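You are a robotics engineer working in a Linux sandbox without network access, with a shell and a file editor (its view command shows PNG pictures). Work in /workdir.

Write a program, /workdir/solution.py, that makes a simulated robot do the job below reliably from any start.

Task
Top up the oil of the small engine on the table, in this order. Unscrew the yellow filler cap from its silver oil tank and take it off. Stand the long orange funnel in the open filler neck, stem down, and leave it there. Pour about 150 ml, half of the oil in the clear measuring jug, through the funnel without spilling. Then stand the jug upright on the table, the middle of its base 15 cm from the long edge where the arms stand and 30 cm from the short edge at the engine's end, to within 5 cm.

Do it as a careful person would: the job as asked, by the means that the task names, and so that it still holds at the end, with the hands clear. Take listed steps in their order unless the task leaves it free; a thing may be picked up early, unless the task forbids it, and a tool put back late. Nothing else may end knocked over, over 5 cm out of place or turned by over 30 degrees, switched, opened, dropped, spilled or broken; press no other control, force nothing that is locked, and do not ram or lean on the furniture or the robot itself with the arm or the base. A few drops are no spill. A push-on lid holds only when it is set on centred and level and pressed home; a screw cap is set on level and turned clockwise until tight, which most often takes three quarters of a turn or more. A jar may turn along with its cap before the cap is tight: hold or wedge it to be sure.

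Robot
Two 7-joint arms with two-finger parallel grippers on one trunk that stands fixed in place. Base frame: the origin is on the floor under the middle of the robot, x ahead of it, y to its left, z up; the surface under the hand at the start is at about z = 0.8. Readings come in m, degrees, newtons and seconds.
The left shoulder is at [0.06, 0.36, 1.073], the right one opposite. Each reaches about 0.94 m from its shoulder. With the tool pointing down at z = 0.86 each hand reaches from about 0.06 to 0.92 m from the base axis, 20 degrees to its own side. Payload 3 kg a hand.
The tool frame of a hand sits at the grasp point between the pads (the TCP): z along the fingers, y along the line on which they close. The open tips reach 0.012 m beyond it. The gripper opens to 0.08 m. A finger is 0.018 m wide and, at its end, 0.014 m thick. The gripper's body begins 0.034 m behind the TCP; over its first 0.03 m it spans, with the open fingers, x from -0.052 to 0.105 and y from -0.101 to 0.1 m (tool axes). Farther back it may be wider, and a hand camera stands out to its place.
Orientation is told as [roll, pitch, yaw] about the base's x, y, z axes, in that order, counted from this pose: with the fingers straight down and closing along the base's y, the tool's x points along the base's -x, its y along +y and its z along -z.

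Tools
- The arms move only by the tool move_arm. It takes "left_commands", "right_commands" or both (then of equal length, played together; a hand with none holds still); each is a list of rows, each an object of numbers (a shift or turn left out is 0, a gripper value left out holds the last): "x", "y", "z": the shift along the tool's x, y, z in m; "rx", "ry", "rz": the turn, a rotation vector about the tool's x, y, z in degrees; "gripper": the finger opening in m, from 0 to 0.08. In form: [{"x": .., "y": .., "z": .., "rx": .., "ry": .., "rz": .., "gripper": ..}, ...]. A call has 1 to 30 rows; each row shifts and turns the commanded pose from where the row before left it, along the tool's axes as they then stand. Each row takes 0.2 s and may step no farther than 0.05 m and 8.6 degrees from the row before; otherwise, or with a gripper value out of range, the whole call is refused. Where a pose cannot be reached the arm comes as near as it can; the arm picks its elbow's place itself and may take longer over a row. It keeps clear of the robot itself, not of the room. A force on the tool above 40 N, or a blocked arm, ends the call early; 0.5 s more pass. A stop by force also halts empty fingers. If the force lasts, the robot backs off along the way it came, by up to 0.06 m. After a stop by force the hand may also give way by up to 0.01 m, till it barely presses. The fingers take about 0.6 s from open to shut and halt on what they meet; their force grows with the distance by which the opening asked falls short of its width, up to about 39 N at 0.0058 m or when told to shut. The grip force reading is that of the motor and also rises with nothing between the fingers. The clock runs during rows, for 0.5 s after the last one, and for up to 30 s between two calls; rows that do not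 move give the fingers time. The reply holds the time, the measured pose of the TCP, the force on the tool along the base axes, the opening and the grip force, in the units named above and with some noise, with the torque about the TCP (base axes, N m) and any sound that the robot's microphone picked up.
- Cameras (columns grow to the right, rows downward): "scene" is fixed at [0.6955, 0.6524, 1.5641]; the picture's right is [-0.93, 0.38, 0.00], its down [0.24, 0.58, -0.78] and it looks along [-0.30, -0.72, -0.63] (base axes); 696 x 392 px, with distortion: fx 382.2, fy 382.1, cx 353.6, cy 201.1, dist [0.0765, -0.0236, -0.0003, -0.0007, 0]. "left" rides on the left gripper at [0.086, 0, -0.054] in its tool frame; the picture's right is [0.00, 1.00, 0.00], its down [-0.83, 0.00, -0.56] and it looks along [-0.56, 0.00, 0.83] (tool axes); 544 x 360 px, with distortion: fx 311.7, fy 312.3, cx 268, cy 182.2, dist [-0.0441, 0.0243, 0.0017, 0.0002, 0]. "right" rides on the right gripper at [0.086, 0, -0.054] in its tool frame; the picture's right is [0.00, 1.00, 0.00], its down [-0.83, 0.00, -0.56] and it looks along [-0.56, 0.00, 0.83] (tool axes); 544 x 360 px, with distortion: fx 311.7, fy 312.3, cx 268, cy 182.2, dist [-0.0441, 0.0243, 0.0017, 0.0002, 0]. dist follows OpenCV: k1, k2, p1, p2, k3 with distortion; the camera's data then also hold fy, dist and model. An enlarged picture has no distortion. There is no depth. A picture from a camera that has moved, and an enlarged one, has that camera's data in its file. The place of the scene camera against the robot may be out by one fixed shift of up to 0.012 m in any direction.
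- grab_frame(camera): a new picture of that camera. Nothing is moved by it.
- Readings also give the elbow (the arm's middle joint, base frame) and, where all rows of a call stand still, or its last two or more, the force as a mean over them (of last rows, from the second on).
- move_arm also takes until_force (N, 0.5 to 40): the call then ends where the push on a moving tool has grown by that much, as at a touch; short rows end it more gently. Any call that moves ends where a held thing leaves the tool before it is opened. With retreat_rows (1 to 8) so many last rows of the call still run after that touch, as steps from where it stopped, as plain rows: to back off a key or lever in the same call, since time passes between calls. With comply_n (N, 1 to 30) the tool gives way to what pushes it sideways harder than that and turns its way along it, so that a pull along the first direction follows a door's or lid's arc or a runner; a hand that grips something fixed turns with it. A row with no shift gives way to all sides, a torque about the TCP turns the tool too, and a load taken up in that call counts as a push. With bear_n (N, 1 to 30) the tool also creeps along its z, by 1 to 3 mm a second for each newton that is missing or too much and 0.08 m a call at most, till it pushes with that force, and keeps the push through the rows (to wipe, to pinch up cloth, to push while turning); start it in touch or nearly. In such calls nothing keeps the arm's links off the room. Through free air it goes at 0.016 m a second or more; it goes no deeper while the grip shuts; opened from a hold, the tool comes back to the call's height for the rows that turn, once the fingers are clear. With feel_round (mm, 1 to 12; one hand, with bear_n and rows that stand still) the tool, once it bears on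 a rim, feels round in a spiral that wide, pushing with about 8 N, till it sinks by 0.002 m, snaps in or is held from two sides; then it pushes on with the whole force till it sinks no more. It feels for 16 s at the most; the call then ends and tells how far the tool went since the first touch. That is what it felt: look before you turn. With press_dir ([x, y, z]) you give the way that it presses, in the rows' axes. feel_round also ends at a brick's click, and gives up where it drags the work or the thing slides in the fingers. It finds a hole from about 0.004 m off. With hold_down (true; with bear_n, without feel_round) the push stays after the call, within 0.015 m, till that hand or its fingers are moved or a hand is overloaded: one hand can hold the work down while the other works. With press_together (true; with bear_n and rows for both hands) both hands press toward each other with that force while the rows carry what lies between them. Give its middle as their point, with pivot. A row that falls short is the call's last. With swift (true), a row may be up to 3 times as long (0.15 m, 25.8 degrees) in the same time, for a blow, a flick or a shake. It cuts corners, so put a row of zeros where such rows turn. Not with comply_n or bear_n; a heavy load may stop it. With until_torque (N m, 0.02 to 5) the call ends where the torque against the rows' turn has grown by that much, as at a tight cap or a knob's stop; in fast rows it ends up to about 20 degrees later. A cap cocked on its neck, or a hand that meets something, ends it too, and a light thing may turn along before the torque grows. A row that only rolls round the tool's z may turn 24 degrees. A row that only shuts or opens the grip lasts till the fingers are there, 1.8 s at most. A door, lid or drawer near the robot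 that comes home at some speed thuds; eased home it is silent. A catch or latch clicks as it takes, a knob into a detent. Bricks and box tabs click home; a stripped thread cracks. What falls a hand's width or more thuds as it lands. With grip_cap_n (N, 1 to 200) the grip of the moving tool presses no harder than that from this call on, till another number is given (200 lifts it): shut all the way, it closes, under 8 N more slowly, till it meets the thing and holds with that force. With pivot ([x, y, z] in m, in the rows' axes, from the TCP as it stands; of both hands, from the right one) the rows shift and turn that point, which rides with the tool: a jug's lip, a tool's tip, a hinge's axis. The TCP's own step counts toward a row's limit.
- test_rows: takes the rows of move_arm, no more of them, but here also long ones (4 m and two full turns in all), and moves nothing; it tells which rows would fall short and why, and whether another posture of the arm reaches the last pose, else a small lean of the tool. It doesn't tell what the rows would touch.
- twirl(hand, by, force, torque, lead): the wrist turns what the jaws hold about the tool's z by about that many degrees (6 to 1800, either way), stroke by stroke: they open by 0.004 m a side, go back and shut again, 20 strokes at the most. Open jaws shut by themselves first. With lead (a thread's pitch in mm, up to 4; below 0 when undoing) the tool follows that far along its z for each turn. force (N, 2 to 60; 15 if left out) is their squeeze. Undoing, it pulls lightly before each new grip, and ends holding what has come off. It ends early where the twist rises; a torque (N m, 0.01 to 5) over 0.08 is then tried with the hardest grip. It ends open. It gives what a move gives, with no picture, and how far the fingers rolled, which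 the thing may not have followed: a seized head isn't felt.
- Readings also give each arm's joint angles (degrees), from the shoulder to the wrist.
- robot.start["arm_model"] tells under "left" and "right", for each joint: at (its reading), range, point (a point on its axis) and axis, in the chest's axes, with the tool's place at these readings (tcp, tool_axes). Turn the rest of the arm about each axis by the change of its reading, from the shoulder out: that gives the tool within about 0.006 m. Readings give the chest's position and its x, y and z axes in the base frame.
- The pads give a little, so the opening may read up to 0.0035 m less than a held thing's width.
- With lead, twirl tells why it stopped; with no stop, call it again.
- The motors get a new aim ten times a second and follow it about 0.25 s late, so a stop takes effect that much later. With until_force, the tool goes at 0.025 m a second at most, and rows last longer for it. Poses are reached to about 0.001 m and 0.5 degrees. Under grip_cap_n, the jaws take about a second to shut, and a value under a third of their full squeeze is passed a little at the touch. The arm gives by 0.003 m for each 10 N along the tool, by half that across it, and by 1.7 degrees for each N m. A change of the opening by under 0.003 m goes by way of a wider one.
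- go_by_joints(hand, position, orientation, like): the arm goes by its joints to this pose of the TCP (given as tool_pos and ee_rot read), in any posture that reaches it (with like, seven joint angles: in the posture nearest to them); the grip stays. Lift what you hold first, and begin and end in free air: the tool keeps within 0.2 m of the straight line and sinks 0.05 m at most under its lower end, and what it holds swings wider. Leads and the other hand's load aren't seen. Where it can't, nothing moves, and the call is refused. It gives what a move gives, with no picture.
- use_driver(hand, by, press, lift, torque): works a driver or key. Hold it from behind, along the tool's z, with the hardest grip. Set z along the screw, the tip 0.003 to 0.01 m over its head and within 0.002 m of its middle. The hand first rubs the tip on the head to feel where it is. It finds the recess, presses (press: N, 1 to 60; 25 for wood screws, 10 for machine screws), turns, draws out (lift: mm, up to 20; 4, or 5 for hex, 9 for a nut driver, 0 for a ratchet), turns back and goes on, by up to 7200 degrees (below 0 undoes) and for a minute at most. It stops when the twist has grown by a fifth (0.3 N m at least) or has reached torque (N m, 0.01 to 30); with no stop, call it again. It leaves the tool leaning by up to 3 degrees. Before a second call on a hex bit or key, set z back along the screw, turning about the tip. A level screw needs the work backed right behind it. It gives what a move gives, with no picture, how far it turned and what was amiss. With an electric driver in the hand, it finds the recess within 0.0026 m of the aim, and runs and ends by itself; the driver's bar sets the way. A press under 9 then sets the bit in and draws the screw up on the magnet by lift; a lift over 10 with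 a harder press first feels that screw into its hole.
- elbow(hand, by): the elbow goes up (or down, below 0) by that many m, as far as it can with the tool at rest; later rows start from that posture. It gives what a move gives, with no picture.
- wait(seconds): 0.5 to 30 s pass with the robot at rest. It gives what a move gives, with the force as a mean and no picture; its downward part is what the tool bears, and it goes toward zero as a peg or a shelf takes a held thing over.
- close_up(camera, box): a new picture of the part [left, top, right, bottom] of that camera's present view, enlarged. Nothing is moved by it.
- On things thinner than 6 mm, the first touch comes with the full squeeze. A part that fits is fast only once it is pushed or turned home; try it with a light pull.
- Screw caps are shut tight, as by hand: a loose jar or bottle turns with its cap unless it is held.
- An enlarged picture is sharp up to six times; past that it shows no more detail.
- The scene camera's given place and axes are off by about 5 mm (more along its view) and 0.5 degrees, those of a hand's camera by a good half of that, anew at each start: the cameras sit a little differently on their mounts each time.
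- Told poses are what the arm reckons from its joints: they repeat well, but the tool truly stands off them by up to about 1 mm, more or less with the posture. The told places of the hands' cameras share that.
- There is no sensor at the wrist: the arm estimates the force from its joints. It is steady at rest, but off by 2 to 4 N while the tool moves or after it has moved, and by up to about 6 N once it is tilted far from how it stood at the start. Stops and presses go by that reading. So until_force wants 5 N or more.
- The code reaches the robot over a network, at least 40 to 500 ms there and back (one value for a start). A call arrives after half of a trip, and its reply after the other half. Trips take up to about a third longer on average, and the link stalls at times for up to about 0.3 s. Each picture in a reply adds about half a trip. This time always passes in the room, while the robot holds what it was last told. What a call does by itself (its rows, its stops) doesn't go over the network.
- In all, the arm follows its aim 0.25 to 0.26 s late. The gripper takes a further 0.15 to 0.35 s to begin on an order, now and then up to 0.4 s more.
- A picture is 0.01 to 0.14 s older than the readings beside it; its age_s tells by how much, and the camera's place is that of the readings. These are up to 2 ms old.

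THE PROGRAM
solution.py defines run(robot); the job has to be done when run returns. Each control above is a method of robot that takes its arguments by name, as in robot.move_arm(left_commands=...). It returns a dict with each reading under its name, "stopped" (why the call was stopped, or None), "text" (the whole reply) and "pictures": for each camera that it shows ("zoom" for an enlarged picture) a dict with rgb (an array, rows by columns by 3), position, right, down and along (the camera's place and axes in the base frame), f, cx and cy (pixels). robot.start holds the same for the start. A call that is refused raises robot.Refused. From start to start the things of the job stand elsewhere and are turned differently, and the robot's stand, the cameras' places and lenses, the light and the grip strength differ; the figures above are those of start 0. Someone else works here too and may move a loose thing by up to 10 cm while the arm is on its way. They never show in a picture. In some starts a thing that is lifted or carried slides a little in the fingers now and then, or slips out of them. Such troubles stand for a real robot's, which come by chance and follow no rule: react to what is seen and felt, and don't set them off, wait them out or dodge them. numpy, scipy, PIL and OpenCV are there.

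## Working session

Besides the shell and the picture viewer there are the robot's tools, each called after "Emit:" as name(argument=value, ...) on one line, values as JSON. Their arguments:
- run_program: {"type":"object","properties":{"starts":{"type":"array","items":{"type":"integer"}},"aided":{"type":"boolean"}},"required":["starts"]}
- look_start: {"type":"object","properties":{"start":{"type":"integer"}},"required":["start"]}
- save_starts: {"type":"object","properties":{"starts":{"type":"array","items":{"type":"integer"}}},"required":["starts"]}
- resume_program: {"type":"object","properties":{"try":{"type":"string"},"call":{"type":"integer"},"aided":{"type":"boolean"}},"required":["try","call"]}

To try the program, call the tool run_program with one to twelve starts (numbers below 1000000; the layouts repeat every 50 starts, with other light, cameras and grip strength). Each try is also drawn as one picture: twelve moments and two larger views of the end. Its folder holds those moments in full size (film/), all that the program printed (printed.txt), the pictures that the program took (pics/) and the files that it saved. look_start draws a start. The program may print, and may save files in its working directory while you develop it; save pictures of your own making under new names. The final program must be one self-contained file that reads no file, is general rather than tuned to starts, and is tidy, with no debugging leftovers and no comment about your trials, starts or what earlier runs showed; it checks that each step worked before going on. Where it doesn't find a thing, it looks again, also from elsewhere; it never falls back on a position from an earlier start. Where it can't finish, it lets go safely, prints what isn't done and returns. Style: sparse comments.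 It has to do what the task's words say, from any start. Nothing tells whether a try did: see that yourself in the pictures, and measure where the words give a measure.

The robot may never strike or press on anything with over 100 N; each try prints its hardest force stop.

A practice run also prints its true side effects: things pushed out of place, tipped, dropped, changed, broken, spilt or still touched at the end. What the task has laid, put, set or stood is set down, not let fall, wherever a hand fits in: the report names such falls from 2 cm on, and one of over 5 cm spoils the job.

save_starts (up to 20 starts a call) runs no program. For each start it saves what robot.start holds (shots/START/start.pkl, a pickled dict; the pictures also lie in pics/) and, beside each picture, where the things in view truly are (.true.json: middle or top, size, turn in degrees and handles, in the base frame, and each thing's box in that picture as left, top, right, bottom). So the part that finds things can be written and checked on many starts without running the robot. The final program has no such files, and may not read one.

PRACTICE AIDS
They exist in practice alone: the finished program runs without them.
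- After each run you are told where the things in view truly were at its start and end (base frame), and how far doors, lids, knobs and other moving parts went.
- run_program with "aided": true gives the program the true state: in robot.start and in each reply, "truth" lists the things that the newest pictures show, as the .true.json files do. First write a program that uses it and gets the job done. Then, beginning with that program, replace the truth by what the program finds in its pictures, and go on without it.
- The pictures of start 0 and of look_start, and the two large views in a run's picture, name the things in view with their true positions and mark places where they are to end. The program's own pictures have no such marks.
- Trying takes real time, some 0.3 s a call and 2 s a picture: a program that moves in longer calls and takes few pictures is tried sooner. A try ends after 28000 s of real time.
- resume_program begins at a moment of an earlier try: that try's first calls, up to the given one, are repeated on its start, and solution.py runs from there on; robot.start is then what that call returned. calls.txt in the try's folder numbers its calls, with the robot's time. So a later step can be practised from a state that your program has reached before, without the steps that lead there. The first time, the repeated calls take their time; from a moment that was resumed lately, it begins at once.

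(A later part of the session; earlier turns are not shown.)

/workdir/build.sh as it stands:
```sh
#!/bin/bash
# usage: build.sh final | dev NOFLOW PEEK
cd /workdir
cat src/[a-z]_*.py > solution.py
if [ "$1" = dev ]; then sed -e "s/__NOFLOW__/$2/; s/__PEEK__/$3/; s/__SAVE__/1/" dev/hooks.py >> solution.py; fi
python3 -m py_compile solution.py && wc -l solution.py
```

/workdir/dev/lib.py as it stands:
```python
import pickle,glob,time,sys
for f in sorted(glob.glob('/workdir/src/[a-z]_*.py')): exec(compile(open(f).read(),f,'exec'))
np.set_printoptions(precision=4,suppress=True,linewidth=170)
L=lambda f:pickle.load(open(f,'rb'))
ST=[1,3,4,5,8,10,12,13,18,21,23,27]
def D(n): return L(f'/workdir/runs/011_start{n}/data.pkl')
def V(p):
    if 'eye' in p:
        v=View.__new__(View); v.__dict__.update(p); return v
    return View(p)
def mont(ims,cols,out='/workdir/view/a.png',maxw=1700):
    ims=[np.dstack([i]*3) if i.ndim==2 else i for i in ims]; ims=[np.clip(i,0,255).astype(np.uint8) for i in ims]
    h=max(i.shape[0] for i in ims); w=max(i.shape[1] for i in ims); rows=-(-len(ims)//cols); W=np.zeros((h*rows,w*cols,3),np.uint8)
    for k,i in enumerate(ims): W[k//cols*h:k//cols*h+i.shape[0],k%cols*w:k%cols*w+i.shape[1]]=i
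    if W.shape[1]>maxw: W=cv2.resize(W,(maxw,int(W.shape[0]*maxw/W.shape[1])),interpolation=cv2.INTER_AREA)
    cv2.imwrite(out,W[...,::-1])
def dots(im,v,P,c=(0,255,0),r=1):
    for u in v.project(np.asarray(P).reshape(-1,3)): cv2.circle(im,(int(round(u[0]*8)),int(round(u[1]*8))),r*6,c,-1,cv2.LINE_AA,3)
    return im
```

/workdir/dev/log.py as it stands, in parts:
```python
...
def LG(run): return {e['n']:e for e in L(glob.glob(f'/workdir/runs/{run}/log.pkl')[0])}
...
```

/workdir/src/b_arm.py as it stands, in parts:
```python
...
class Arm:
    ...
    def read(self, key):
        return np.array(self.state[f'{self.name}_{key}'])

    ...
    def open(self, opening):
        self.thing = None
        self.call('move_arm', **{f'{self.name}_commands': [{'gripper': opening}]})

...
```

Emit:
run_program(starts=[100,110,111,150,161,112,113,114], aided=true)

```text
start 100: the program ran to its end; ended at 257 s after 141 calls; force stops 0; side effects: none; picture: runs/025_start100/film.png
truly, at the start (base frame, m): engine oil sump middle [0.66, -0.17, 0.94], turned -90.0 degrees; long funnel middle [0.584, 0.243, 0.824], turned 118.0 degrees; oil filler neck top [0.7, -0.17, 0.947], turned -90.0 degrees; measuring jug middle [0.332, 0.111, 0.872], turned 122.0 degrees; table front strip top [0.305, 0.35, 0.8], turned -90.0 degrees; throttle lever middle [0.798, -0.247, 1.127], turned to -0.0 degrees (shut 0.0, open 40.0); sooty spark plug middle [0.799, -0.17, 1.15], turned -90.0 degrees; air filter latch middle [0.787, -0.378, 1.131], turned to 0.0 degrees (shut 0.0, open 90.0); oil filler cap middle [0.7, -0.17, 1.021], turned -90.0 degrees; air filter lid middle [0.831, -0.338, 1.118], turned to -0.0 degrees (shut 0.0, open 105.0); choke lever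 middle [0.798, -0.266, 1.047], turned to -0.0 degrees (shut 0.0, open 40.0)
truly, at the end (base frame, m): engine oil sump middle [0.66, -0.17, 0.94], turned -90.0 degrees; long funnel middle [0.698, -0.165, 1.075], turned 113.0 degrees; oil filler neck top [0.7, -0.17, 0.947], turned -90.0 degrees; measuring jug middle [0.346, -0.153, 0.872], turned -1.0 degrees; table front strip top [0.305, 0.35, 0.8], turned -90.0 degrees
truly, parts that move: throttle lever turns from 0 (shut) to 40 (open) degrees: -0 at the start, -0 to -0 on the way, -0 at the end; air filter latch turns from 0 (shut) to 90 (open) degrees: 0 at the start, 0 to 0 on the way, 0 at the end; air filter lid turns from 0 (shut) to 105 (open) degrees: -0 at the start, -0 to -0 on the way, -0 at the end; choke lever turns from 0 (shut) to 40 (open) degrees: -0 at the start, -0 to -0 on the way, -0 at the end; oil drain valve turns from 0 (shut) to 90 (open) degrees: 0 at the start, 0 to 0 on the way, 0 at the end; release button slides from 0 (shut) to 4 (open) mm: -0 at the start, -0 to -0 on the way, -0 at the end; flywheel turns from 0 (shut) to 360 (open) degrees: 0 at the start, 0 to 0 on the way, 0 at the end; battery master switch turns from 0 (shut) to 90 (open) degrees: 0 at the start, 0 to 0 on the way, 0 at the end
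19-64 t=109 unscrew True
  stop 66 114.6 set_down move_arm stopped in row 10 (right hand): the held thing left the tool; the commanded pose is now the measured one
  snd 66 ['heard: thud']
The cap slipped out of the hand.
74-81 t=138 take (True, 'right', 'funnel', 0.0288)
  see_funnel 88 insert ([-1.0, 1.0, 10.0], 0.4)
82-97 t=167 insert True
  scale 90.0
105-114 t=195 take (True, 'right', 'jug', 0.0031)
  slide 118 pour_oil True [-1.4  1.2 -0.8]
gauge 45 48 0.8933000000000006 True True
end 141 256.8 poured 150

start 110: the program ran to its end; ended at 251 s after 146 calls; force stops 0; side effects: none; picture: runs/025_start110/film.png
truly, at the start (base frame, m): engine oil sump middle [0.66, -0.27, 0.94], turned -90.0 degrees; long funnel middle [0.584, 0.143, 0.824], turned 118.0 degrees; oil filler neck top [0.7, -0.27, 0.947], turned -90.0 degrees; measuring jug middle [0.25, -0.016, 0.872], turned 164.0 degrees; table front strip top [0.305, 0.25, 0.8], turned -90.0 degrees; sooty spark plug middle [0.799, -0.27, 1.15], turned -90.0 degrees; throttle lever middle [0.798, -0.347, 1.127], turned to -0.0 degrees (shut 0.0, open 40.0); oil filler cap middle [0.7, -0.27, 1.021], turned -90.0 degrees; air filter latch middle [0.788, -0.478, 1.131], turned to 0.0 degrees (shut 0.0, open 90.0); air filter lid middle [0.831, -0.438, 1.118], turned to -0.0 degrees (shut 0.0, open 105.0); choke lever middle [0.798, -0.365, 1.047], turned to -0.0 degrees (shut 0.0, open 40.0)
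truly, at the end (base frame, m): engine oil sump middle [0.66, -0.27, 0.94], turned -90.0 degrees; long funnel middle [0.695, -0.263, 1.074], turned 114.0 degrees; oil filler neck top [0.7, -0.27, 0.947], turned -90.0 degrees; measuring jug middle [0.345, -0.249, 0.872], turned 23.0 degrees; table front strip top [0.305, 0.25, 0.8], turned -90.0 degrees
truly, parts that move: throttle lever turns from 0 (shut) to 40 (open) degrees: -0 at the start, -0 to -0 on the way, -0 at the end; air filter latch turns from 0 (shut) to 90 (open) degrees: 0 at the start, 0 to 0 on the way, 0 at the end; air filter lid turns from 0 (shut) to 105 (open) degrees: -0 at the start, -0 to -0 on the way, -0 at the end; choke lever turns from 0 (shut) to 40 (open) degrees: -0 at the start, -0 to -0 on the way, -0 at the end; oil drain valve turns from 0 (shut) to 90 (open) degrees: 0 at the start, 0 to 0 on the way, 0 at the end; flywheel turns from 0 (shut) to 360 (open) degrees: 0 at the start, 0 to 0 on the way, 0 at the end; release button slides from 0 (shut) to 4 (open) mm: -0 at the start, -0 to -0 on the way, -0 at the end; battery master switch turns from 0 (shut) to 90 (open) degrees: 0 at the start, 0 to 0 on the way, 0 at the end
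20-65 t=100 unscrew True
76-83 t=134 take (True, 'right', 'funnel', 0.0281)
  see_funnel 90 insert ([-1.0, 1.0, 10.0], 0.2)
84-99 t=162 insert True
  see_funnel 102 stand_funnel ([4.0, -2.0, 2.0], 4.3)
  scale 94.6
108-117 t=190 take (True, 'right', 'jug', 0.0033)
  slide 119 pour_oil True [-2.2  0.8 -0.4]
gauge 55 48 0.8884000000000005 True True
end 146 250.7 poured 150

start 111: the program ran to its end; ended at 263 s after 138 calls; force stops 0; side effects: none; picture: runs/025_start111/film.png
truly, at the start (base frame, m): engine oil sump middle [0.71, -0.27, 0.94], turned -90.0 degrees; long funnel middle [0.634, 0.143, 0.824], turned 118.0 degrees; oil filler neck top [0.75, -0.27, 0.947], turned -90.0 degrees; measuring jug middle [0.312, -0.038, 0.872], turned 94.0 degrees; table front strip top [0.355, 0.25, 0.8], turned -90.0 degrees
truly, at the end (base frame, m): engine oil sump middle [0.71, -0.27, 0.94], turned -90.0 degrees; long funnel middle [0.747, -0.264, 1.075], turned 119.0 degrees; oil filler neck top [0.75, -0.27, 0.947], turned -90.0 degrees; measuring jug middle [0.398, -0.25, 0.872], turned -1.0 degrees; table front strip top [0.355, 0.25, 0.8], turned -90.0 degrees
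truly, parts that move: throttle lever turns from 0 (shut) to 40 (open) degrees: -0 at the start, -0 to -0 on the way, -0 at the end; air filter lid turns from 0 (shut) to 105 (open) degrees: -0 at the start, -0 to -0 on the way, -0 at the end; choke lever turns from 0 (shut) to 40 (open) degrees: -0 at the start, -0 to -0 on the way, -0 at the end; oil drain valve turns from 0 (shut) to 90 (open) degrees: 0 at the start, 0 to 0 on the way, 0 at the end; flywheel turns from 0 (shut) to 360 (open) degrees: 0 at the start, 0 to 0 on the way, 0 at the end; battery master switch turns from 0 (shut) to 90 (open) degrees: 0 at the start, 0 to 0 on the way, 0 at the end; release button slides from 0 (shut) to 4 (open) mm: -0 at the start, -0 to -0 on the way, -0 at the end; crank button slides from 0 (shut) to 4 (open) mm: -0 at the start, -0 to -0 on the way, -0 at the end
20-59 t=103 unscrew True
  stop 61 110.6 set_down move_arm stopped in row 19 (right hand): the held thing left the tool; the commanded pose is now the measured one
  snd 61 ['heard: thud']
The cap slipped out of the hand.
69-76 t=136 take (True, 'right', 'funnel', 0.0285)
  see_funnel 83 insert ([-2.0, 0.0, 8.0], 0.5)
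77-92 t=168 insert True
  scale 92.8
101-110 t=198 take (True, 'right', 'jug', 0.0031)
  slide 114 pour_oil True [-1.2  0.4 -0.8]
gauge 45 48 0.8925000000000006 True True
end 138 262.9 poured 150

start 150: the program ran to its end; ended at 251 s after 135 calls; force stops 0; side effects: none; picture: runs/025_start150/film.png
truly, at the start (base frame, m): engine oil sump middle [0.66, -0.17, 0.94], turned -90.0 degrees; long funnel middle [0.584, 0.243, 0.824], turned 118.0 degrees; oil filler neck top [0.7, -0.17, 0.947], turned -90.0 degrees; measuring jug middle [0.332, 0.111, 0.872], turned 122.0 degrees; table front strip top [0.305, 0.35, 0.8], turned -90.0 degrees; air filter latch middle [0.788, -0.378, 1.131], turned to 0.0 degrees (shut 0.0, open 90.0); throttle lever middle [0.798, -0.247, 1.127], turned to -0.0 degrees (shut 0.0, open 40.0); sooty spark plug middle [0.799, -0.17, 1.15], turned -90.0 degrees; air filter lid middle [0.831, -0.338, 1.118], turned to -0.0 degrees (shut 0.0, open 105.0); oil filler cap middle [0.7, -0.17, 1.021], turned -90.0 degrees; choke lever middle [0.798, -0.265, 1.047], turned to -0.0 degrees (shut 0.0, open 40.0); release button middle [0.653, -0.405, 0.928], slid to -0.0 (shut 0.0, open 0.004); oil drain valve middle [0.608, -0.216, 0.894], turned to 0.0 degrees (shut 0.0, open 90.0); used oil filter middle [0.705, -0.275, 0.896], turned -90.0 degrees; battery master switch middle [0.649, -0.351, 0.865], turned to 0.0 degrees (shut 0.0, open 90.0)
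truly, at the end (base frame, m): engine oil sump middle [0.66, -0.17, 0.94], turned -90.0 degrees; long funnel middle [0.698, -0.164, 1.075], turned 116.0 degrees; oil filler neck top [0.7, -0.17, 0.947], turned -90.0 degrees; measuring jug middle [0.349, -0.133, 0.872], turned 25.0 degrees; table front strip top [0.305, 0.35, 0.8], turned -90.0 degrees
truly, parts that move: air filter latch turns from 0 (shut) to 90 (open) degrees: 0 at the start, 0 to 0 on the way, 0 at the end; throttle lever turns from 0 (shut) to 40 (open) degrees: -0 at the start, -0 to -0 on the way, -0 at the end; air filter lid turns from 0 (shut) to 105 (open) degrees: -0 at the start, -0 to -0 on the way, -0 at the end; choke lever turns from 0 (shut) to 40 (open) degrees: -0 at the start, -0 to -0 on the way, -0 at the end; release button slides from 0 (shut) to 4 (open) mm: -0 at the start, -0 to -0 on the way, -0 at the end; oil drain valve turns from 0 (shut) to 90 (open) degrees: 0 at the start, 0 to 0 on the way, 0 at the end; battery master switch turns from 0 (shut) to 90 (open) degrees: 0 at the start, 0 to 0 on the way, 0 at the end; flywheel turns from 0 (shut) to 360 (open) degrees: 0 at the start, 0 to 0 on the way, 0 at the end
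19-58 t=97 unscrew True
68-75 t=131 take (True, 'right', 'funnel', 0.0295)
76-91 t=161 insert True
  scale 89.4
99-108 t=189 take (True, 'right', 'jug', 0.0028)
gauge 45 48 0.8936000000000006 True True
end 135 250.8 poured 150

start 161: the program ran to its end; ended at 272 s after 140 calls; force stops 0; side effects: none; picture: runs/025_start161/film.png
truly, at the start (base frame, m): engine oil sump middle [0.71, -0.27, 0.94], turned -90.0 degrees; long funnel middle [0.634, 0.142, 0.824], turned 118.0 degrees; oil filler neck top [0.75, -0.27, 0.947], turned -90.0 degrees; measuring jug middle [0.312, -0.038, 0.872], turned 94.0 degrees; table front strip top [0.355, 0.25, 0.8], turned -90.0 degrees; air filter latch middle [0.837, -0.478, 1.131], turned to 0.0 degrees (shut 0.0, open 90.0); throttle lever middle [0.848, -0.347, 1.127], turned to -0.0 degrees (shut 0.0, open 40.0); short tape strip middle [0.587, 0.24, 0.868], turned -93.0 degrees; long tape strip middle [0.638, 0.248, 0.868], turned -93.0 degrees; kinked tape strip middle [0.662, 0.238, 0.867], turned -93.0 degrees; air filter lid middle [0.881, -0.438, 1.118], turned to -0.0 degrees (shut 0.0, open 105.0); oil filler cap middle [0.75, -0.27, 1.021], turned -90.0 degrees; sooty spark plug middle [0.849, -0.27, 1.15], turned -90.0 degrees; release button middle [0.702, -0.505, 0.928], slid to -0.0 (shut 0.0, open 0.004); choke lever middle [0.848, -0.366, 1.047], turned to -0.0 degrees (shut 0.0, open 40.0); taped engine oil bottle middle [0.646, 0.267, 0.835], turned -93.0 degrees
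truly, at the end (base frame, m): engine oil sump middle [0.71, -0.27, 0.94], turned -90.0 degrees; long funnel middle [0.746, -0.265, 1.074], turned 120.0 degrees; oil filler neck top [0.75, -0.27, 0.947], turned -90.0 degrees; measuring jug middle [0.395, -0.25, 0.872], turned -1.0 degrees; table front strip top [0.355, 0.25, 0.8], turned -90.0 degrees
truly, parts that move: air filter latch turns from 0 (shut) to 90 (open) degrees: 0 at the start, 0 to 0 on the way, 0 at the end; throttle lever turns from 0 (shut) to 40 (open) degrees: -0 at the start, -0 to -0 on the way, -0 at the end; air filter lid turns from 0 (shut) to 105 (open) degrees: -0 at the start, -0 to -0 on the way, -0 at the end; release button slides from 0 (shut) to 4 (open) mm: -0 at the start, -0 to -0 on the way, -0 at the end; choke lever turns from 0 (shut) to 40 (open) degrees: -0 at the start, -0 to -0 on the way, -0 at the end; oil drain valve turns from 0 (shut) to 90 (open) degrees: 0 at the start, 0 to 0 on the way, 0 at the end; battery master switch turns from 0 (shut) to 90 (open) degrees: 0 at the start, 0 to 0 on the way, 0 at the end; crank button slides from 0 (shut) to 4 (open) mm: -0 at the start, -0 to -0 on the way, -0 at the end
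22-61 t=106 unscrew True
71-78 t=142 take (True, 'right', 'funnel', 0.0288)
  see_funnel 85 insert ([-4.0, 2.0, 8.0], 1.0)
79-94 t=175 insert True
  scale 90.4
  slide 112 take True [ 0.4  1.2 -0.4]
103-112 t=207 take (True, 'right', 'jug', 0.0032)
  slide 118 pour_oil True [-1.6  1.8 -1. ]
gauge 45 48 0.8899000000000006 True True
end 140 271.4 poured 150

start 112: the program ran to its end; ended at 333 s after 173 calls; force stops 0; side effects: none; picture: runs/025_start112/film.png
truly, at the start (base frame, m): engine oil sump middle [0.66, -0.07, 0.94], turned -90.0 degrees; long funnel middle [0.584, 0.343, 0.824], turned 118.0 degrees; oil filler neck top [0.7, -0.07, 0.947], turned -90.0 degrees; measuring jug middle [0.333, 0.055, 0.872], turned -15.0 degrees; table front strip top [0.305, 0.45, 0.8], turned -90.0 degrees; air filter latch middle [0.787, -0.278, 1.131], turned to 0.0 degrees (shut 0.0, open 90.0); throttle lever middle [0.798, -0.147, 1.127], turned to -0.0 degrees (shut 0.0, open 40.0); sooty spark plug middle [0.799, -0.07, 1.15], turned -90.0 degrees; oil filler cap middle [0.7, -0.07, 1.021], turned -90.0 degrees; air filter lid middle [0.831, -0.238, 1.118], turned to -0.0 degrees (shut 0.0, open 105.0); choke lever middle [0.798, -0.166, 1.047], turned to -0.0 degrees (shut 0.0, open 40.0); release button middle [0.653, -0.305, 0.928], slid to -0.0 (shut 0.0, open 0.004); oil drain valve middle [0.608, -0.116, 0.894], turned to 0.0 degrees (shut 0.0, open 90.0)
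truly, at the end (base frame, m): engine oil sump middle [0.66, -0.07, 0.94], turned -90.0 degrees; long funnel middle [0.696, -0.063, 1.074], turned 112.0 degrees; oil filler neck top [0.7, -0.07, 0.947], turned -90.0 degrees; measuring jug middle [0.344, -0.03, 0.872], turned 45.0 degrees; table front strip top [0.305, 0.45, 0.8], turned -90.0 degrees
truly, parts that move: air filter latch turns from 0 (shut) to 90 (open) degrees: 0 at the start, 0 to 0 on the way, 0 at the end; throttle lever turns from 0 (shut) to 40 (open) degrees: -0 at the start, -0 to -0 on the way, -0 at the end; air filter lid turns from 0 (shut) to 105 (open) degrees: -0 at the start, -0 to -0 on the way, -0 at the end; choke lever turns from 0 (shut) to 40 (open) degrees: -0 at the start, -0 to -0 on the way, -0 at the end; release button slides from 0 (shut) to 4 (open) mm: -0 at the start, -0 to -0 on the way, -0 at the end; oil drain valve turns from 0 (shut) to 90 (open) degrees: 0 at the start, 0 to 0 on the way, 0 at the end; flywheel turns from 0 (shut) to 360 (open) degrees: 0 at the start, 0 to 0 on the way, 0 at the end; battery master switch turns from 0 (shut) to 90 (open) degrees: 0 at the start, 0 to 0 on the way, 0 at the end
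19-58 t=94 unscrew True
70-77 t=138 take (True, 'left', 'funnel', 0.0294)
86-93 t=169 take (True, 'right', 'funnel', 0.0294)
94-109 t=200 insert True
  scale 90.0
118-127 t=234 take (True, 'left', 'jug', 0.0031)
  scale 94.2
  slide 146 take True [0.  4.2 0. ]
137-146 t=270 take (True, 'right', 'jug', 0.0028)
gauge 45 48 0.8899000000000006 True True
end 173 332.5 poured 150

start 113: the program ran to its end; ended at 238 s after 135 calls; force stops 0; side effects: none; picture: runs/025_start113/film.png
truly, at the start (base frame, m): engine oil sump middle [0.66, -0.17, 0.94], turned -90.0 degrees; long funnel middle [0.584, 0.243, 0.824], turned 118.0 degrees; oil filler neck top [0.7, -0.17, 0.947], turned -90.0 degrees; measuring jug middle [0.319, 0.226, 0.872], turned 26.0 degrees; table front strip top [0.305, 0.35, 0.8], turned -90.0 degrees; throttle lever middle [0.798, -0.247, 1.127], turned to -0.0 degrees (shut 0.0, open 40.0); air filter latch middle [0.787, -0.378, 1.131], turned to 0.0 degrees (shut 0.0, open 90.0); sooty spark plug middle [0.799, -0.17, 1.15], turned -90.0 degrees; air filter lid middle [0.831, -0.338, 1.118], turned to -0.0 degrees (shut 0.0, open 105.0); choke lever middle [0.798, -0.266, 1.047], turned to -0.0 degrees (shut 0.0, open 40.0); oil filler cap middle [0.7, -0.17, 1.021], turned -90.0 degrees; release button middle [0.652, -0.405, 0.928], slid to -0.0 (shut 0.0, open 0.004); oil drain valve middle [0.608, -0.216, 0.894], turned to 0.0 degrees (shut 0.0, open 90.0); used oil filter middle [0.705, -0.275, 0.896], turned -90.0 degrees; battery master switch middle [0.649, -0.351, 0.865], turned to 0.0 degrees (shut 0.0, open 90.0); crank button middle [0.653, -0.41, 0.864], slid to -0.0 (shut 0.0, open 0.004)
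truly, at the end (base frame, m): engine oil sump middle [0.66, -0.17, 0.94], turned -90.0 degrees; long funnel middle [0.697, -0.165, 1.075], turned 124.0 degrees; oil filler neck top [0.7, -0.17, 0.947], turned -90.0 degrees; measuring jug middle [0.347, -0.129, 0.872], turned 45.0 degrees; table front strip top [0.305, 0.35, 0.8], turned -90.0 degrees
truly, parts that move: throttle lever turns from 0 (shut) to 40 (open) degrees: -0 at the start, -0 to -0 on the way, -0 at the end; air filter latch turns from 0 (shut) to 90 (open) degrees: 0 at the start, 0 to 0 on the way, 0 at the end; air filter lid turns from 0 (shut) to 105 (open) degrees: -0 at the start, -0 to -0 on the way, -0 at the end; choke lever turns from 0 (shut) to 40 (open) degrees: -0 at the start, -0 to -0 on the way, -0 at the end; release button slides from 0 (shut) to 4 (open) mm: -0 at the start, -0 to -0 on the way, -0 at the end; oil drain valve turns from 0 (shut) to 90 (open) degrees: 0 at the start, 0 to 0 on the way, 0 at the end; battery master switch turns from 0 (shut) to 90 (open) degrees: 0 at the start, 0 to 0 on the way, 0 at the end; crank button slides from 0 (shut) to 4 (open) mm: -0 at the start, -0 to -0 on the way, -0 at the end
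19-58 t=92 unscrew True
68-75 t=126 take (True, 'right', 'funnel', 0.0293)
76-91 t=154 insert True
  scale 89.8
99-108 t=180 take (True, 'right', 'jug', 0.0029)
gauge 45 48 0.8923000000000006 True True
end 135 238.0 poured 150

start 114: the program ran to its end; ended at 295 s after 141 calls; force stops 0; side effects: none; picture: runs/025_start114/film.png
truly, at the start (base frame, m): engine oil sump middle [0.66, -0.22, 0.94], turned -90.0 degrees; long funnel middle [0.584, 0.193, 0.824], turned 118.0 degrees; oil filler neck top [0.7, -0.22, 0.947], turned -90.0 degrees; measuring jug middle [0.29, 0.031, 0.872], turned 122.0 degrees; table front strip top [0.305, 0.3, 0.8], turned -90.0 degrees; air filter latch middle [0.787, -0.428, 1.131], turned to 0.0 degrees (shut 0.0, open 90.0); throttle lever middle [0.798, -0.297, 1.127], turned to -0.0 degrees (shut 0.0, open 40.0); oil filler cap middle [0.7, -0.22, 1.021], turned -90.0 degrees; sooty spark plug middle [0.799, -0.22, 1.15], turned -90.0 degrees; air filter lid middle [0.831, -0.388, 1.118], turned to -0.0 degrees (shut 0.0, open 105.0); choke lever middle [0.798, -0.316, 1.047], turned to -0.0 degrees (shut 0.0, open 40.0)
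truly, at the end (base frame, m): engine oil sump middle [0.66, -0.22, 0.94], turned -90.0 degrees; long funnel middle [0.698, -0.215, 1.075], turned 115.0 degrees; oil filler neck top [0.7, -0.22, 0.947], turned -90.0 degrees; measuring jug middle [0.35, -0.185, 0.872], turned 25.0 degrees; table front strip top [0.305, 0.3, 0.8], turned -90.0 degrees
truly, parts that move: air filter latch turns from 0 (shut) to 90 (open) degrees: 0 at the start, 0 to 0 on the way, 0 at the end; throttle lever turns from 0 (shut) to 40 (open) degrees: -0 at the start, -0 to -0 on the way, -0 at the end; air filter lid turns from 0 (shut) to 105 (open) degrees: -0 at the start, -0 to -0 on the way, -0 at the end; choke lever turns from 0 (shut) to 40 (open) degrees: -0 at the start, -0 to -0 on the way, -0 at the end; oil drain valve turns from 0 (shut) to 90 (open) degrees: 0 at the start, 0 to 0 on the way, 0 at the end; release button slides from 0 (shut) to 4 (open) mm: -0 at the start, -0 to -0 on the way, -0 at the end; flywheel turns from 0 (shut) to 360 (open) degrees: 0 at the start, 0 to 0 on the way, 0 at the end; battery master switch turns from 0 (shut) to 90 (open) degrees: 0 at the start, 0 to 0 on the way, 0 at the end
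21-60 t=118 unscrew True
  stop 62 125.2 set_down move_arm stopped in row 12 (right hand): the held thing left the tool; the commanded pose is now the measured one
  snd 62 ['heard: thud']
The cap slipped out of the hand.
70-77 t=153 take (True, 'right', 'funnel', 0.0297)
78-94 t=189 insert True
  scale 97.3
103-112 t=222 take (True, 'right', 'jug', 0.003)
gauge 55 48 0.8898000000000006 True True
end 141 294.3 poured 150
```

```bash
cd /workdir && cat > /tmp/a.py <<'E'
exec(open('/workdir/dev/log.py').read())
for r in ('025_start100','025_start111','025_start114'):
    print(r); 
    g=LG(r)
    for n,e in g.items():
        t=e['truth'].get('oil filler cap')
        if t and n>55: print(n,e['tag'],t['centre'],t.get('tilt'),e['st']['right_tool_pos'])
    for n,e in g.items():
        if 'left the tool' in (e['st']['stopped'] or '') and e['name']=='move_arm': print('DROP',n,e['st']['right_tool_pos'],e['st']['right_opening'],e['text'][:600])
E
python3 /tmp/a.py | cut -c1-700 | head -90
```

```text
025_start100
56 unscrew [0.7, -0.17, 1.025] 0 [0.6987, -0.1717, 1.0249]
57 unscrew [0.7, -0.17, 1.025] 0 [0.6987, -0.1717, 1.025]
58 unscrew [0.7, -0.17, 1.025] 0 [0.6987, -0.1717, 1.025]
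59 unscrew [0.7, -0.17, 1.025] 0 [0.6986, -0.1716, 1.0249]
60 unscrew [0.7, -0.17, 1.025] 0 [0.6989, -0.1691, 1.024]
61 unscrew [0.7, -0.17, 1.025] 0 [0.6985, -0.1694, 1.0238]
62 unscrew [0.7, -0.17, 1.025] 0 [0.6989, -0.1712, 1.0239]
63 unscrew [0.7, -0.169, 1.029] 0 [0.6988, -0.1699, 1.028]
64 unscrew [0.699, -0.168, 1.065] 0 [0.6982, -0.1695, 1.0637]
65 take_cap_off [0.619, -0.168, 1.116] 0 [0.618, -0.1699, 1.1144]
66 set_down [0.564, -0.081, 0.809] 0 [0.5277, -0.0433, 1.0826]
67 take_cap_off [0.564, -0.081, 0.809] 0 [0.5274, -0.0434, 1.0832]
68 take_cap_off [0.564, -0.081, 0.809] 0 [0.5065, -0.0434, 1.1608]
76 take [0.564, -0.081, 0.809] 0 [0.5978, 0.1748, 0.9752]
77 take [0.564, -0.081, 0.809] 0 [0.5978, 0.1748, 0.9752]
78 take [0.564, -0.081, 0.809] 0 [0.5931, 0.2095, 0.8923]
79 take [0.564, -0.081, 0.809] 0 [0.5903, 0.2357, 0.8269]
80 take [0.564, -0.081, 0.809] 0 [0.5901, 0.2358, 0.8268]
81 take [0.564, -0.081, 0.809] 0 [0.5902, 0.2359, 0.9269]
82 stand_funnel [0.564, -0.081, 0.809] 0 [0.5903, 0.2358, 1.0272]
83 insert [0.564, -0.081, 0.809] 0 [0.5971, -0.1724, 1.2369]
84 insert [0.564, -0.081, 0.809] 0 [0.6976, -0.1721, 1.1974]
85 see_funnel [0.564, -0.081, 0.809] 0 [0.6975, -0.1719, 1.1965]
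86 see_funnel [0.564, -0.081, 0.809] 0 [0.6975, -0.1719, 1.1965]
87 see_funnel [0.564, -0.081, 0.809] 0 [0.6971, -0.1719, 1.1962]
88 see_funnel [0.564, -0.081, 0.809] 0 [0.6971, -0.1719, 1.1962]
89 insert [0.564, -0.081, 0.809] 0 [0.6982, -0.173, 1.1611]
94 see_funnel [0.564, -0.081, 0.809] 0 [0.6984, -0.1733, 1.0722]
95 insert [0.564, -0.081, 0.809] 0 [0.6983, -0.1733, 1.0723]
97 insert [0.564, -0.081, 0.809] 0 [0.566, -0.2465, 1.2023]
99 see_funnel [0.564, -0.081, 0.809] 0 [0.5661, -0.2466, 1.2025]
100 see_funnel [0.564, -0.081, 0.809] 0 [0.5661, -0.2466, 1.2025]
107 take [0.564, -0.081, 0.809] 0 [0.2827, 0.1223, 1.0435]
108 take [0.564, -0.081, 0.809] 0 [0.2827, 0.1223, 1.0435]
109 take [0.564, -0.081, 0.809] 0 [0.2845, 0.1216, 0.9841]
110 take [0.564, -0.081, 0.809] 0 [0.2885, 0.1195, 0.9138]
111 take [0.564, -0.081, 0.809] 0 [0.2886, 0.1194, 0.914]
112 take [0.564, -0.081, 0.809] 0 [0.2886, 0.1194, 0.914]
113 take [0.564, -0.081, 0.809] 0 [0.2678, 0.1292, 1.01]
114 take [0.564, -0.081, 0.809] 0 [0.2678, 0.1292, 1.01]
115 pour_oil [0.564, -0.081, 0.809] 0 [0.43, 0.0356, 1.1225]
116 pour_oil [0.564, -0.081, 0.809] 0 [0.43, 0.0356, 1.1225]
121 gauge [0.564, -0.081, 0.809] 0 [0.7555, -0.0706, 1.31]
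122 gauge [0.564, -0.081, 0.809] 0 [0.7555, -0.0706, 1.31]
123 see_funnel [0.564, -0.081, 0.809] 0 [0.7555, -0.0706, 1.31]
124 pour_oil [0.564, -0.081, 0.809] 0 [0.7555, -0.0706, 1.31]
125 pour_oil [0.564, -0.081, 0.809] 0 [0.7556, -0.0705, 1.31]
126 pour_oil [0.564, -0.081, 0.809] 0 [0.7556, -0.0705, 1.31]
131 pour_oil [0.564, -0.081, 0.809] 0 [0.4303, 0.036, 1.124]
132 set_down [0.564, -0.081, 0.809] 0 [0.4303, 0.036, 1.124]
133 set_down [0.564, -0.081, 0.809] 0 [0.3753, -0.1213, 0.9566]
134 set_down [0.564, -0.081, 0.809] 0 [0.3753, -0.1213, 0.9566]
135 set_down [0.564, -0.081, 0.809] 0 [0.3763, -0.1211, 0.9388]
136 set_down [0.564, -0.081, 0.809] 0 [0.3772, -0.1211, 0.915]
137 set_down [0.564, -0.081, 0.809] 0 [0.3764, -0.1218, 0.915]
138 set_down [0.564, -0.081, 0.809] 0 [0.382, -0.116, 1.045]
139 look_at [0.564, -0.081, 0.809] 0 [0.3715, -0.1456, 1.211]
140 look_at [0.564, -0.081, 0.809] 0 [0.3715, -0.1456, 1.211]
DROP 66 [0.5277, -0.0433, 1.0826] 0.0 time: 114.6
left_tool_pos: [0.3009, 0.5501, 1.3]
left_ee_rot: [-0.1, 0.0, -0.2]
left_force: [2.0, 0.0, 1.3]
left_torque: [0.05, 0.07, -0.13]
left_opening: 0.08
left_grip_force: 0.1
left_joint angles: [-47.8, -41.8, 5.4, 122.2, 3.8, 99.4, -43.3]
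left_elbow: [-0.0339, 0.244, 1.363]
right_tool_pos: [0.5277, -0.0433, 1.0826]
right_ee_rot: [-0.2, -15.0, 0.1]
right_force: [2.8, -1.0, -1.7]
right_torque: [0.14, 0.17, -0.07]
right_opening: 0.0
right_grip_force: 40.2
right_joint angles: [25.5, -3.4, 10.5, 124.4, -11.4, 47.4, 42.8]
right_elbow: [0.1101, -0.3201, 1.3928]
right joints allow a turn about t
025_start111
56 unscrew [0.75, -0.27, 1.025] 0 [0.749, -0.2698, 1.0233]
57 unscrew [0.75, -0.27, 1.025] 0 [0.7487, -0.2709, 1.0239]
58 unscrew [0.75, -0.269, 1.028] 0 [0.7489, -0.27, 1.0267]
59 unscrew [0.749, -0.269, 1.065] 0 [0.748, -0.27, 1.0632]
60 take_cap_off [0.67, -0.269, 1.115] 0 [0.6687, -0.2704, 1.1136]
61 set_down [0.606, -0.112, 0.809] 0 [0.6066, -0.1144, 1.0047]
62 take_cap_off [0.606, -0.112, 0.809] 0 [0.6067, -0.1149, 1.0052]
63 take_cap_off [0.606, -0.112, 0.809] 0 [0.5925, -0.1009, 1.1007]
71 take [0.606, -0.112, 0.809] 0 [0.6476, 0.0734, 0.9749]
72 take [0.606, -0.112, 0.809] 0 [0.6476, 0.0734, 0.9749]
73 take [0.606, -0.112, 0.809] 0 [0.643, 0.1065, 0.8923]
74 take [0.606, -0.112, 0.809] 0 [0.6387, 0.1327, 0.8268]
```

View /workdir/runs/025_start114/film.png

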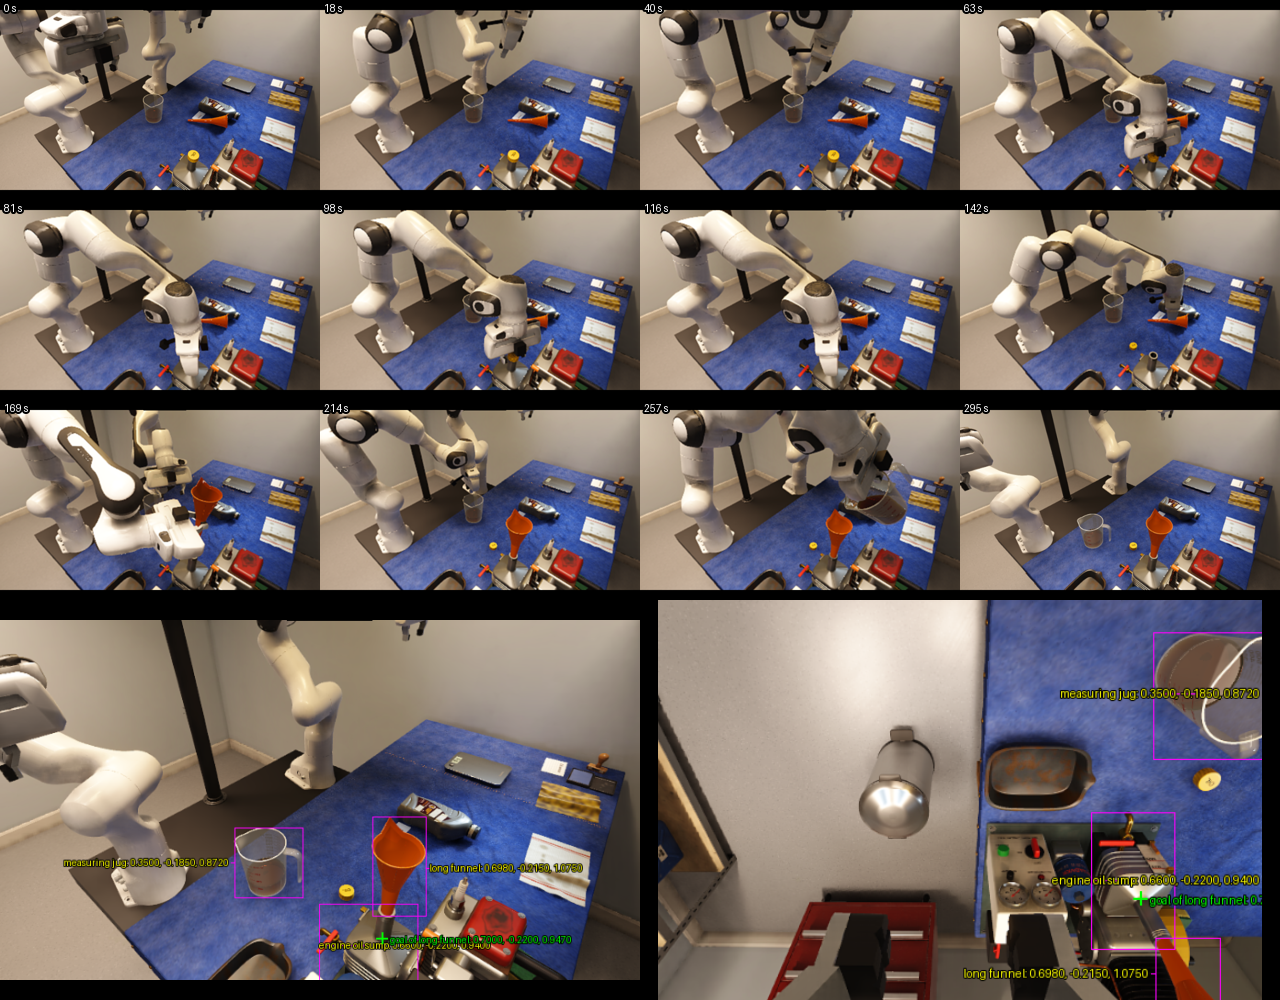

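```bash
cd /workdir && ./build.sh dev 0 0
```

```text
1460 solution.py
```

Emit:
run_program(starts=[115,116], aided=true)

```text
start 115: the program ran to its end; ended at 282 s after 167 calls; force stops 0; side effects: none; picture: runs/026_start115/film.png
truly, at the start (base frame, m): engine oil sump middle [0.71, -0.22, 0.94], turned -90.0 degrees; long funnel middle [0.634, 0.193, 0.824], turned 118.0 degrees; oil filler neck top [0.75, -0.22, 0.947], turned -90.0 degrees; measuring jug middle [0.357, 0.016, 0.872], turned -32.0 degrees; table front strip top [0.355, 0.3, 0.8], turned -90.0 degrees; oil filler cap middle [0.75, -0.22, 1.021], turned -90.0 degrees; sooty spark plug middle [0.849, -0.22, 1.15], turned -90.0 degrees; throttle lever middle [0.848, -0.297, 1.127], turned to -0.0 degrees (shut 0.0, open 40.0); air filter latch middle [0.838, -0.428, 1.131], turned to 0.0 degrees (shut 0.0, open 90.0); choke lever middle [0.848, -0.315, 1.047], turned to -0.0 degrees (shut 0.0, open 40.0); oil drain valve middle [0.658, -0.266, 0.894], turned to 0.0 degrees (shut 0.0, open 90.0); air filter lid middle [0.881, -0.388, 1.118], turned to -0.0 degrees (shut 0.0, open 105.0); release button middle [0.703, -0.455, 0.928], slid to -0.0 (shut 0.0, open 0.004)
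truly, at the end (base frame, m): engine oil sump middle [0.71, -0.22, 0.94], turned -90.0 degrees; long funnel middle [0.748, -0.214, 1.075], turned 120.0 degrees; oil filler neck top [0.75, -0.22, 0.947], turned -90.0 degrees; measuring jug middle [0.361, 0.024, 0.872], turned 1.0 degrees; table front strip top [0.355, 0.3, 0.8], turned -90.0 degrees
truly, parts that move: throttle lever turns from 0 (shut) to 40 (open) degrees: -0 at the start, -0 to -0 on the way, -0 at the end; air filter latch turns from 0 (shut) to 90 (open) degrees: 0 at the start, 0 to 0 on the way, 0 at the end; choke lever turns from 0 (shut) to 40 (open) degrees: -0 at the start, -0 to -0 on the way, -0 at the end; oil drain valve turns from 0 (shut) to 90 (open) degrees: 0 at the start, 0 to 0 on the way, 0 at the end; air filter lid turns from 0 (shut) to 105 (open) degrees: -0 at the start, -0 to -0 on the way, -0 at the end; release button slides from 0 (shut) to 4 (open) mm: -0 at the start, -0 to -0 on the way, -0 at the end; flywheel turns from 0 (shut) to 360 (open) degrees: 0 at the start, 0 to 0 on the way, 0 at the end; battery master switch turns from 0 (shut) to 90 (open) degrees: 0 at the start, 0 to 0 on the way, 0 at the end
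19-58 t=92 unscrew True
69-76 t=128 take (True, 'right', 'funnel', 0.0291)
77-92 t=157 insert True
  scale 89.5
102-111 t=191 take (True, 'left', 'jug', 0.0029)
121-124 t=217 take (False, 'right', 'jug', 0.0291)
128-131 t=227 take (False, 'right', 'jug', 0.0291)
135-138 t=238 take (False, 'right', 'jug', 0.0291)
142-145 t=248 take (False, 'right', 'jug', 0.0291)
149-152 t=258 take (False, 'right', 'jug', 0.0291)
156-159 t=269 take (False, 'right', 'jug', 0.0291)
163-166 t=279 take (False, 'right', 'jug', 0.0291)
Not done (the jug cannot be picked up): pouring the oil, standing the jug on its place.
end 167 282.4 poured 0.0

start 116: the program ran to its end; ended at 296 s after 146 calls; force stops 0; side effects: none; picture: runs/026_start116/film.png
truly, at the start (base frame, m): engine oil sump middle [0.66, -0.27, 0.94], turned -90.0 degrees; long funnel middle [0.584, 0.143, 0.824], turned 118.0 degrees; oil filler neck top [0.7, -0.27, 0.947], turned -90.0 degrees; measuring jug middle [0.297, -0.105, 0.872], turned 144.0 degrees; table front strip top [0.305, 0.25, 0.8], turned -90.0 degrees; air filter latch middle [0.787, -0.478, 1.131], turned to 0.0 degrees (shut 0.0, open 90.0); throttle lever middle [0.798, -0.347, 1.127], turned to -0.0 degrees (shut 0.0, open 40.0); oil filler cap middle [0.7, -0.27, 1.021], turned -90.0 degrees; sooty spark plug middle [0.799, -0.27, 1.15], turned -90.0 degrees; air filter lid middle [0.831, -0.438, 1.118], turned to -0.0 degrees (shut 0.0, open 105.0); choke lever middle [0.798, -0.366, 1.047], turned to -0.0 degrees (shut 0.0, open 40.0); release button middle [0.652, -0.505, 0.928], slid to -0.0 (shut 0.0, open 0.004); oil drain valve middle [0.608, -0.316, 0.894], turned to 0.0 degrees (shut 0.0, open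 90.0)
truly, at the end (base frame, m): engine oil sump middle [0.66, -0.27, 0.94], turned -90.0 degrees; long funnel middle [0.697, -0.264, 1.074], turned 124.0 degrees; oil filler neck top [0.7, -0.27, 0.947], turned -90.0 degrees; measuring jug middle [0.346, -0.233, 0.872], turned 25.0 degrees; table front strip top [0.305, 0.25, 0.8], turned -90.0 degrees
truly, parts that move: air filter latch turns from 0 (shut) to 90 (open) degrees: 0 at the start, 0 to 0 on the way, 0 at the end; throttle lever turns from 0 (shut) to 40 (open) degrees: -0 at the start, -0 to -0 on the way, -0 at the end; air filter lid turns from 0 (shut) to 105 (open) degrees: -0 at the start, -0 to -0 on the way, -0 at the end; choke lever turns from 0 (shut) to 40 (open) degrees: -0 at the start, -0 to -0 on the way, -0 at the end; release button slides from 0 (shut) to 4 (open) mm: -0 at the start, -0 to -0 on the way, -0 at the end; oil drain valve turns from 0 (shut) to 90 (open) degrees: 0 at the start, 0 to 0 on the way, 0 at the end; flywheel turns from 0 (shut) to 360 (open) degrees: 0 at the start, 0 to 0 on the way, 0 at the end; battery master switch turns from 0 (shut) to 90 (open) degrees: 0 at the start, 0 to 0 on the way, 0 at the end
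20-59 t=108 unscrew True
  stop 61 115.9 set_down move_arm stopped in row 16 (right hand): the held thing left the tool; the commanded pose is now the measured one
  snd 61 ['heard: thud']
The cap slipped out of the hand.
69-76 t=143 take (True, 'right', 'funnel', 0.0288)
  see_funnel 83 insert ([-5.0, 6.0, 5.0], 2.1)
77-92 t=175 insert True
  scale 93.3
101-110 t=207 take (True, 'right', 'jug', 0.003)
  gauge 119 232 0.8952000000000007 0.0
  gauge 124 243 0.903600000000001 0.0
  gauge 129 255 0.9096000000000011 87.9
  slide 132 pour_oil True [ 0.   0.4 -1.2]
end 146 296.1 poured 149.2997834824305
```

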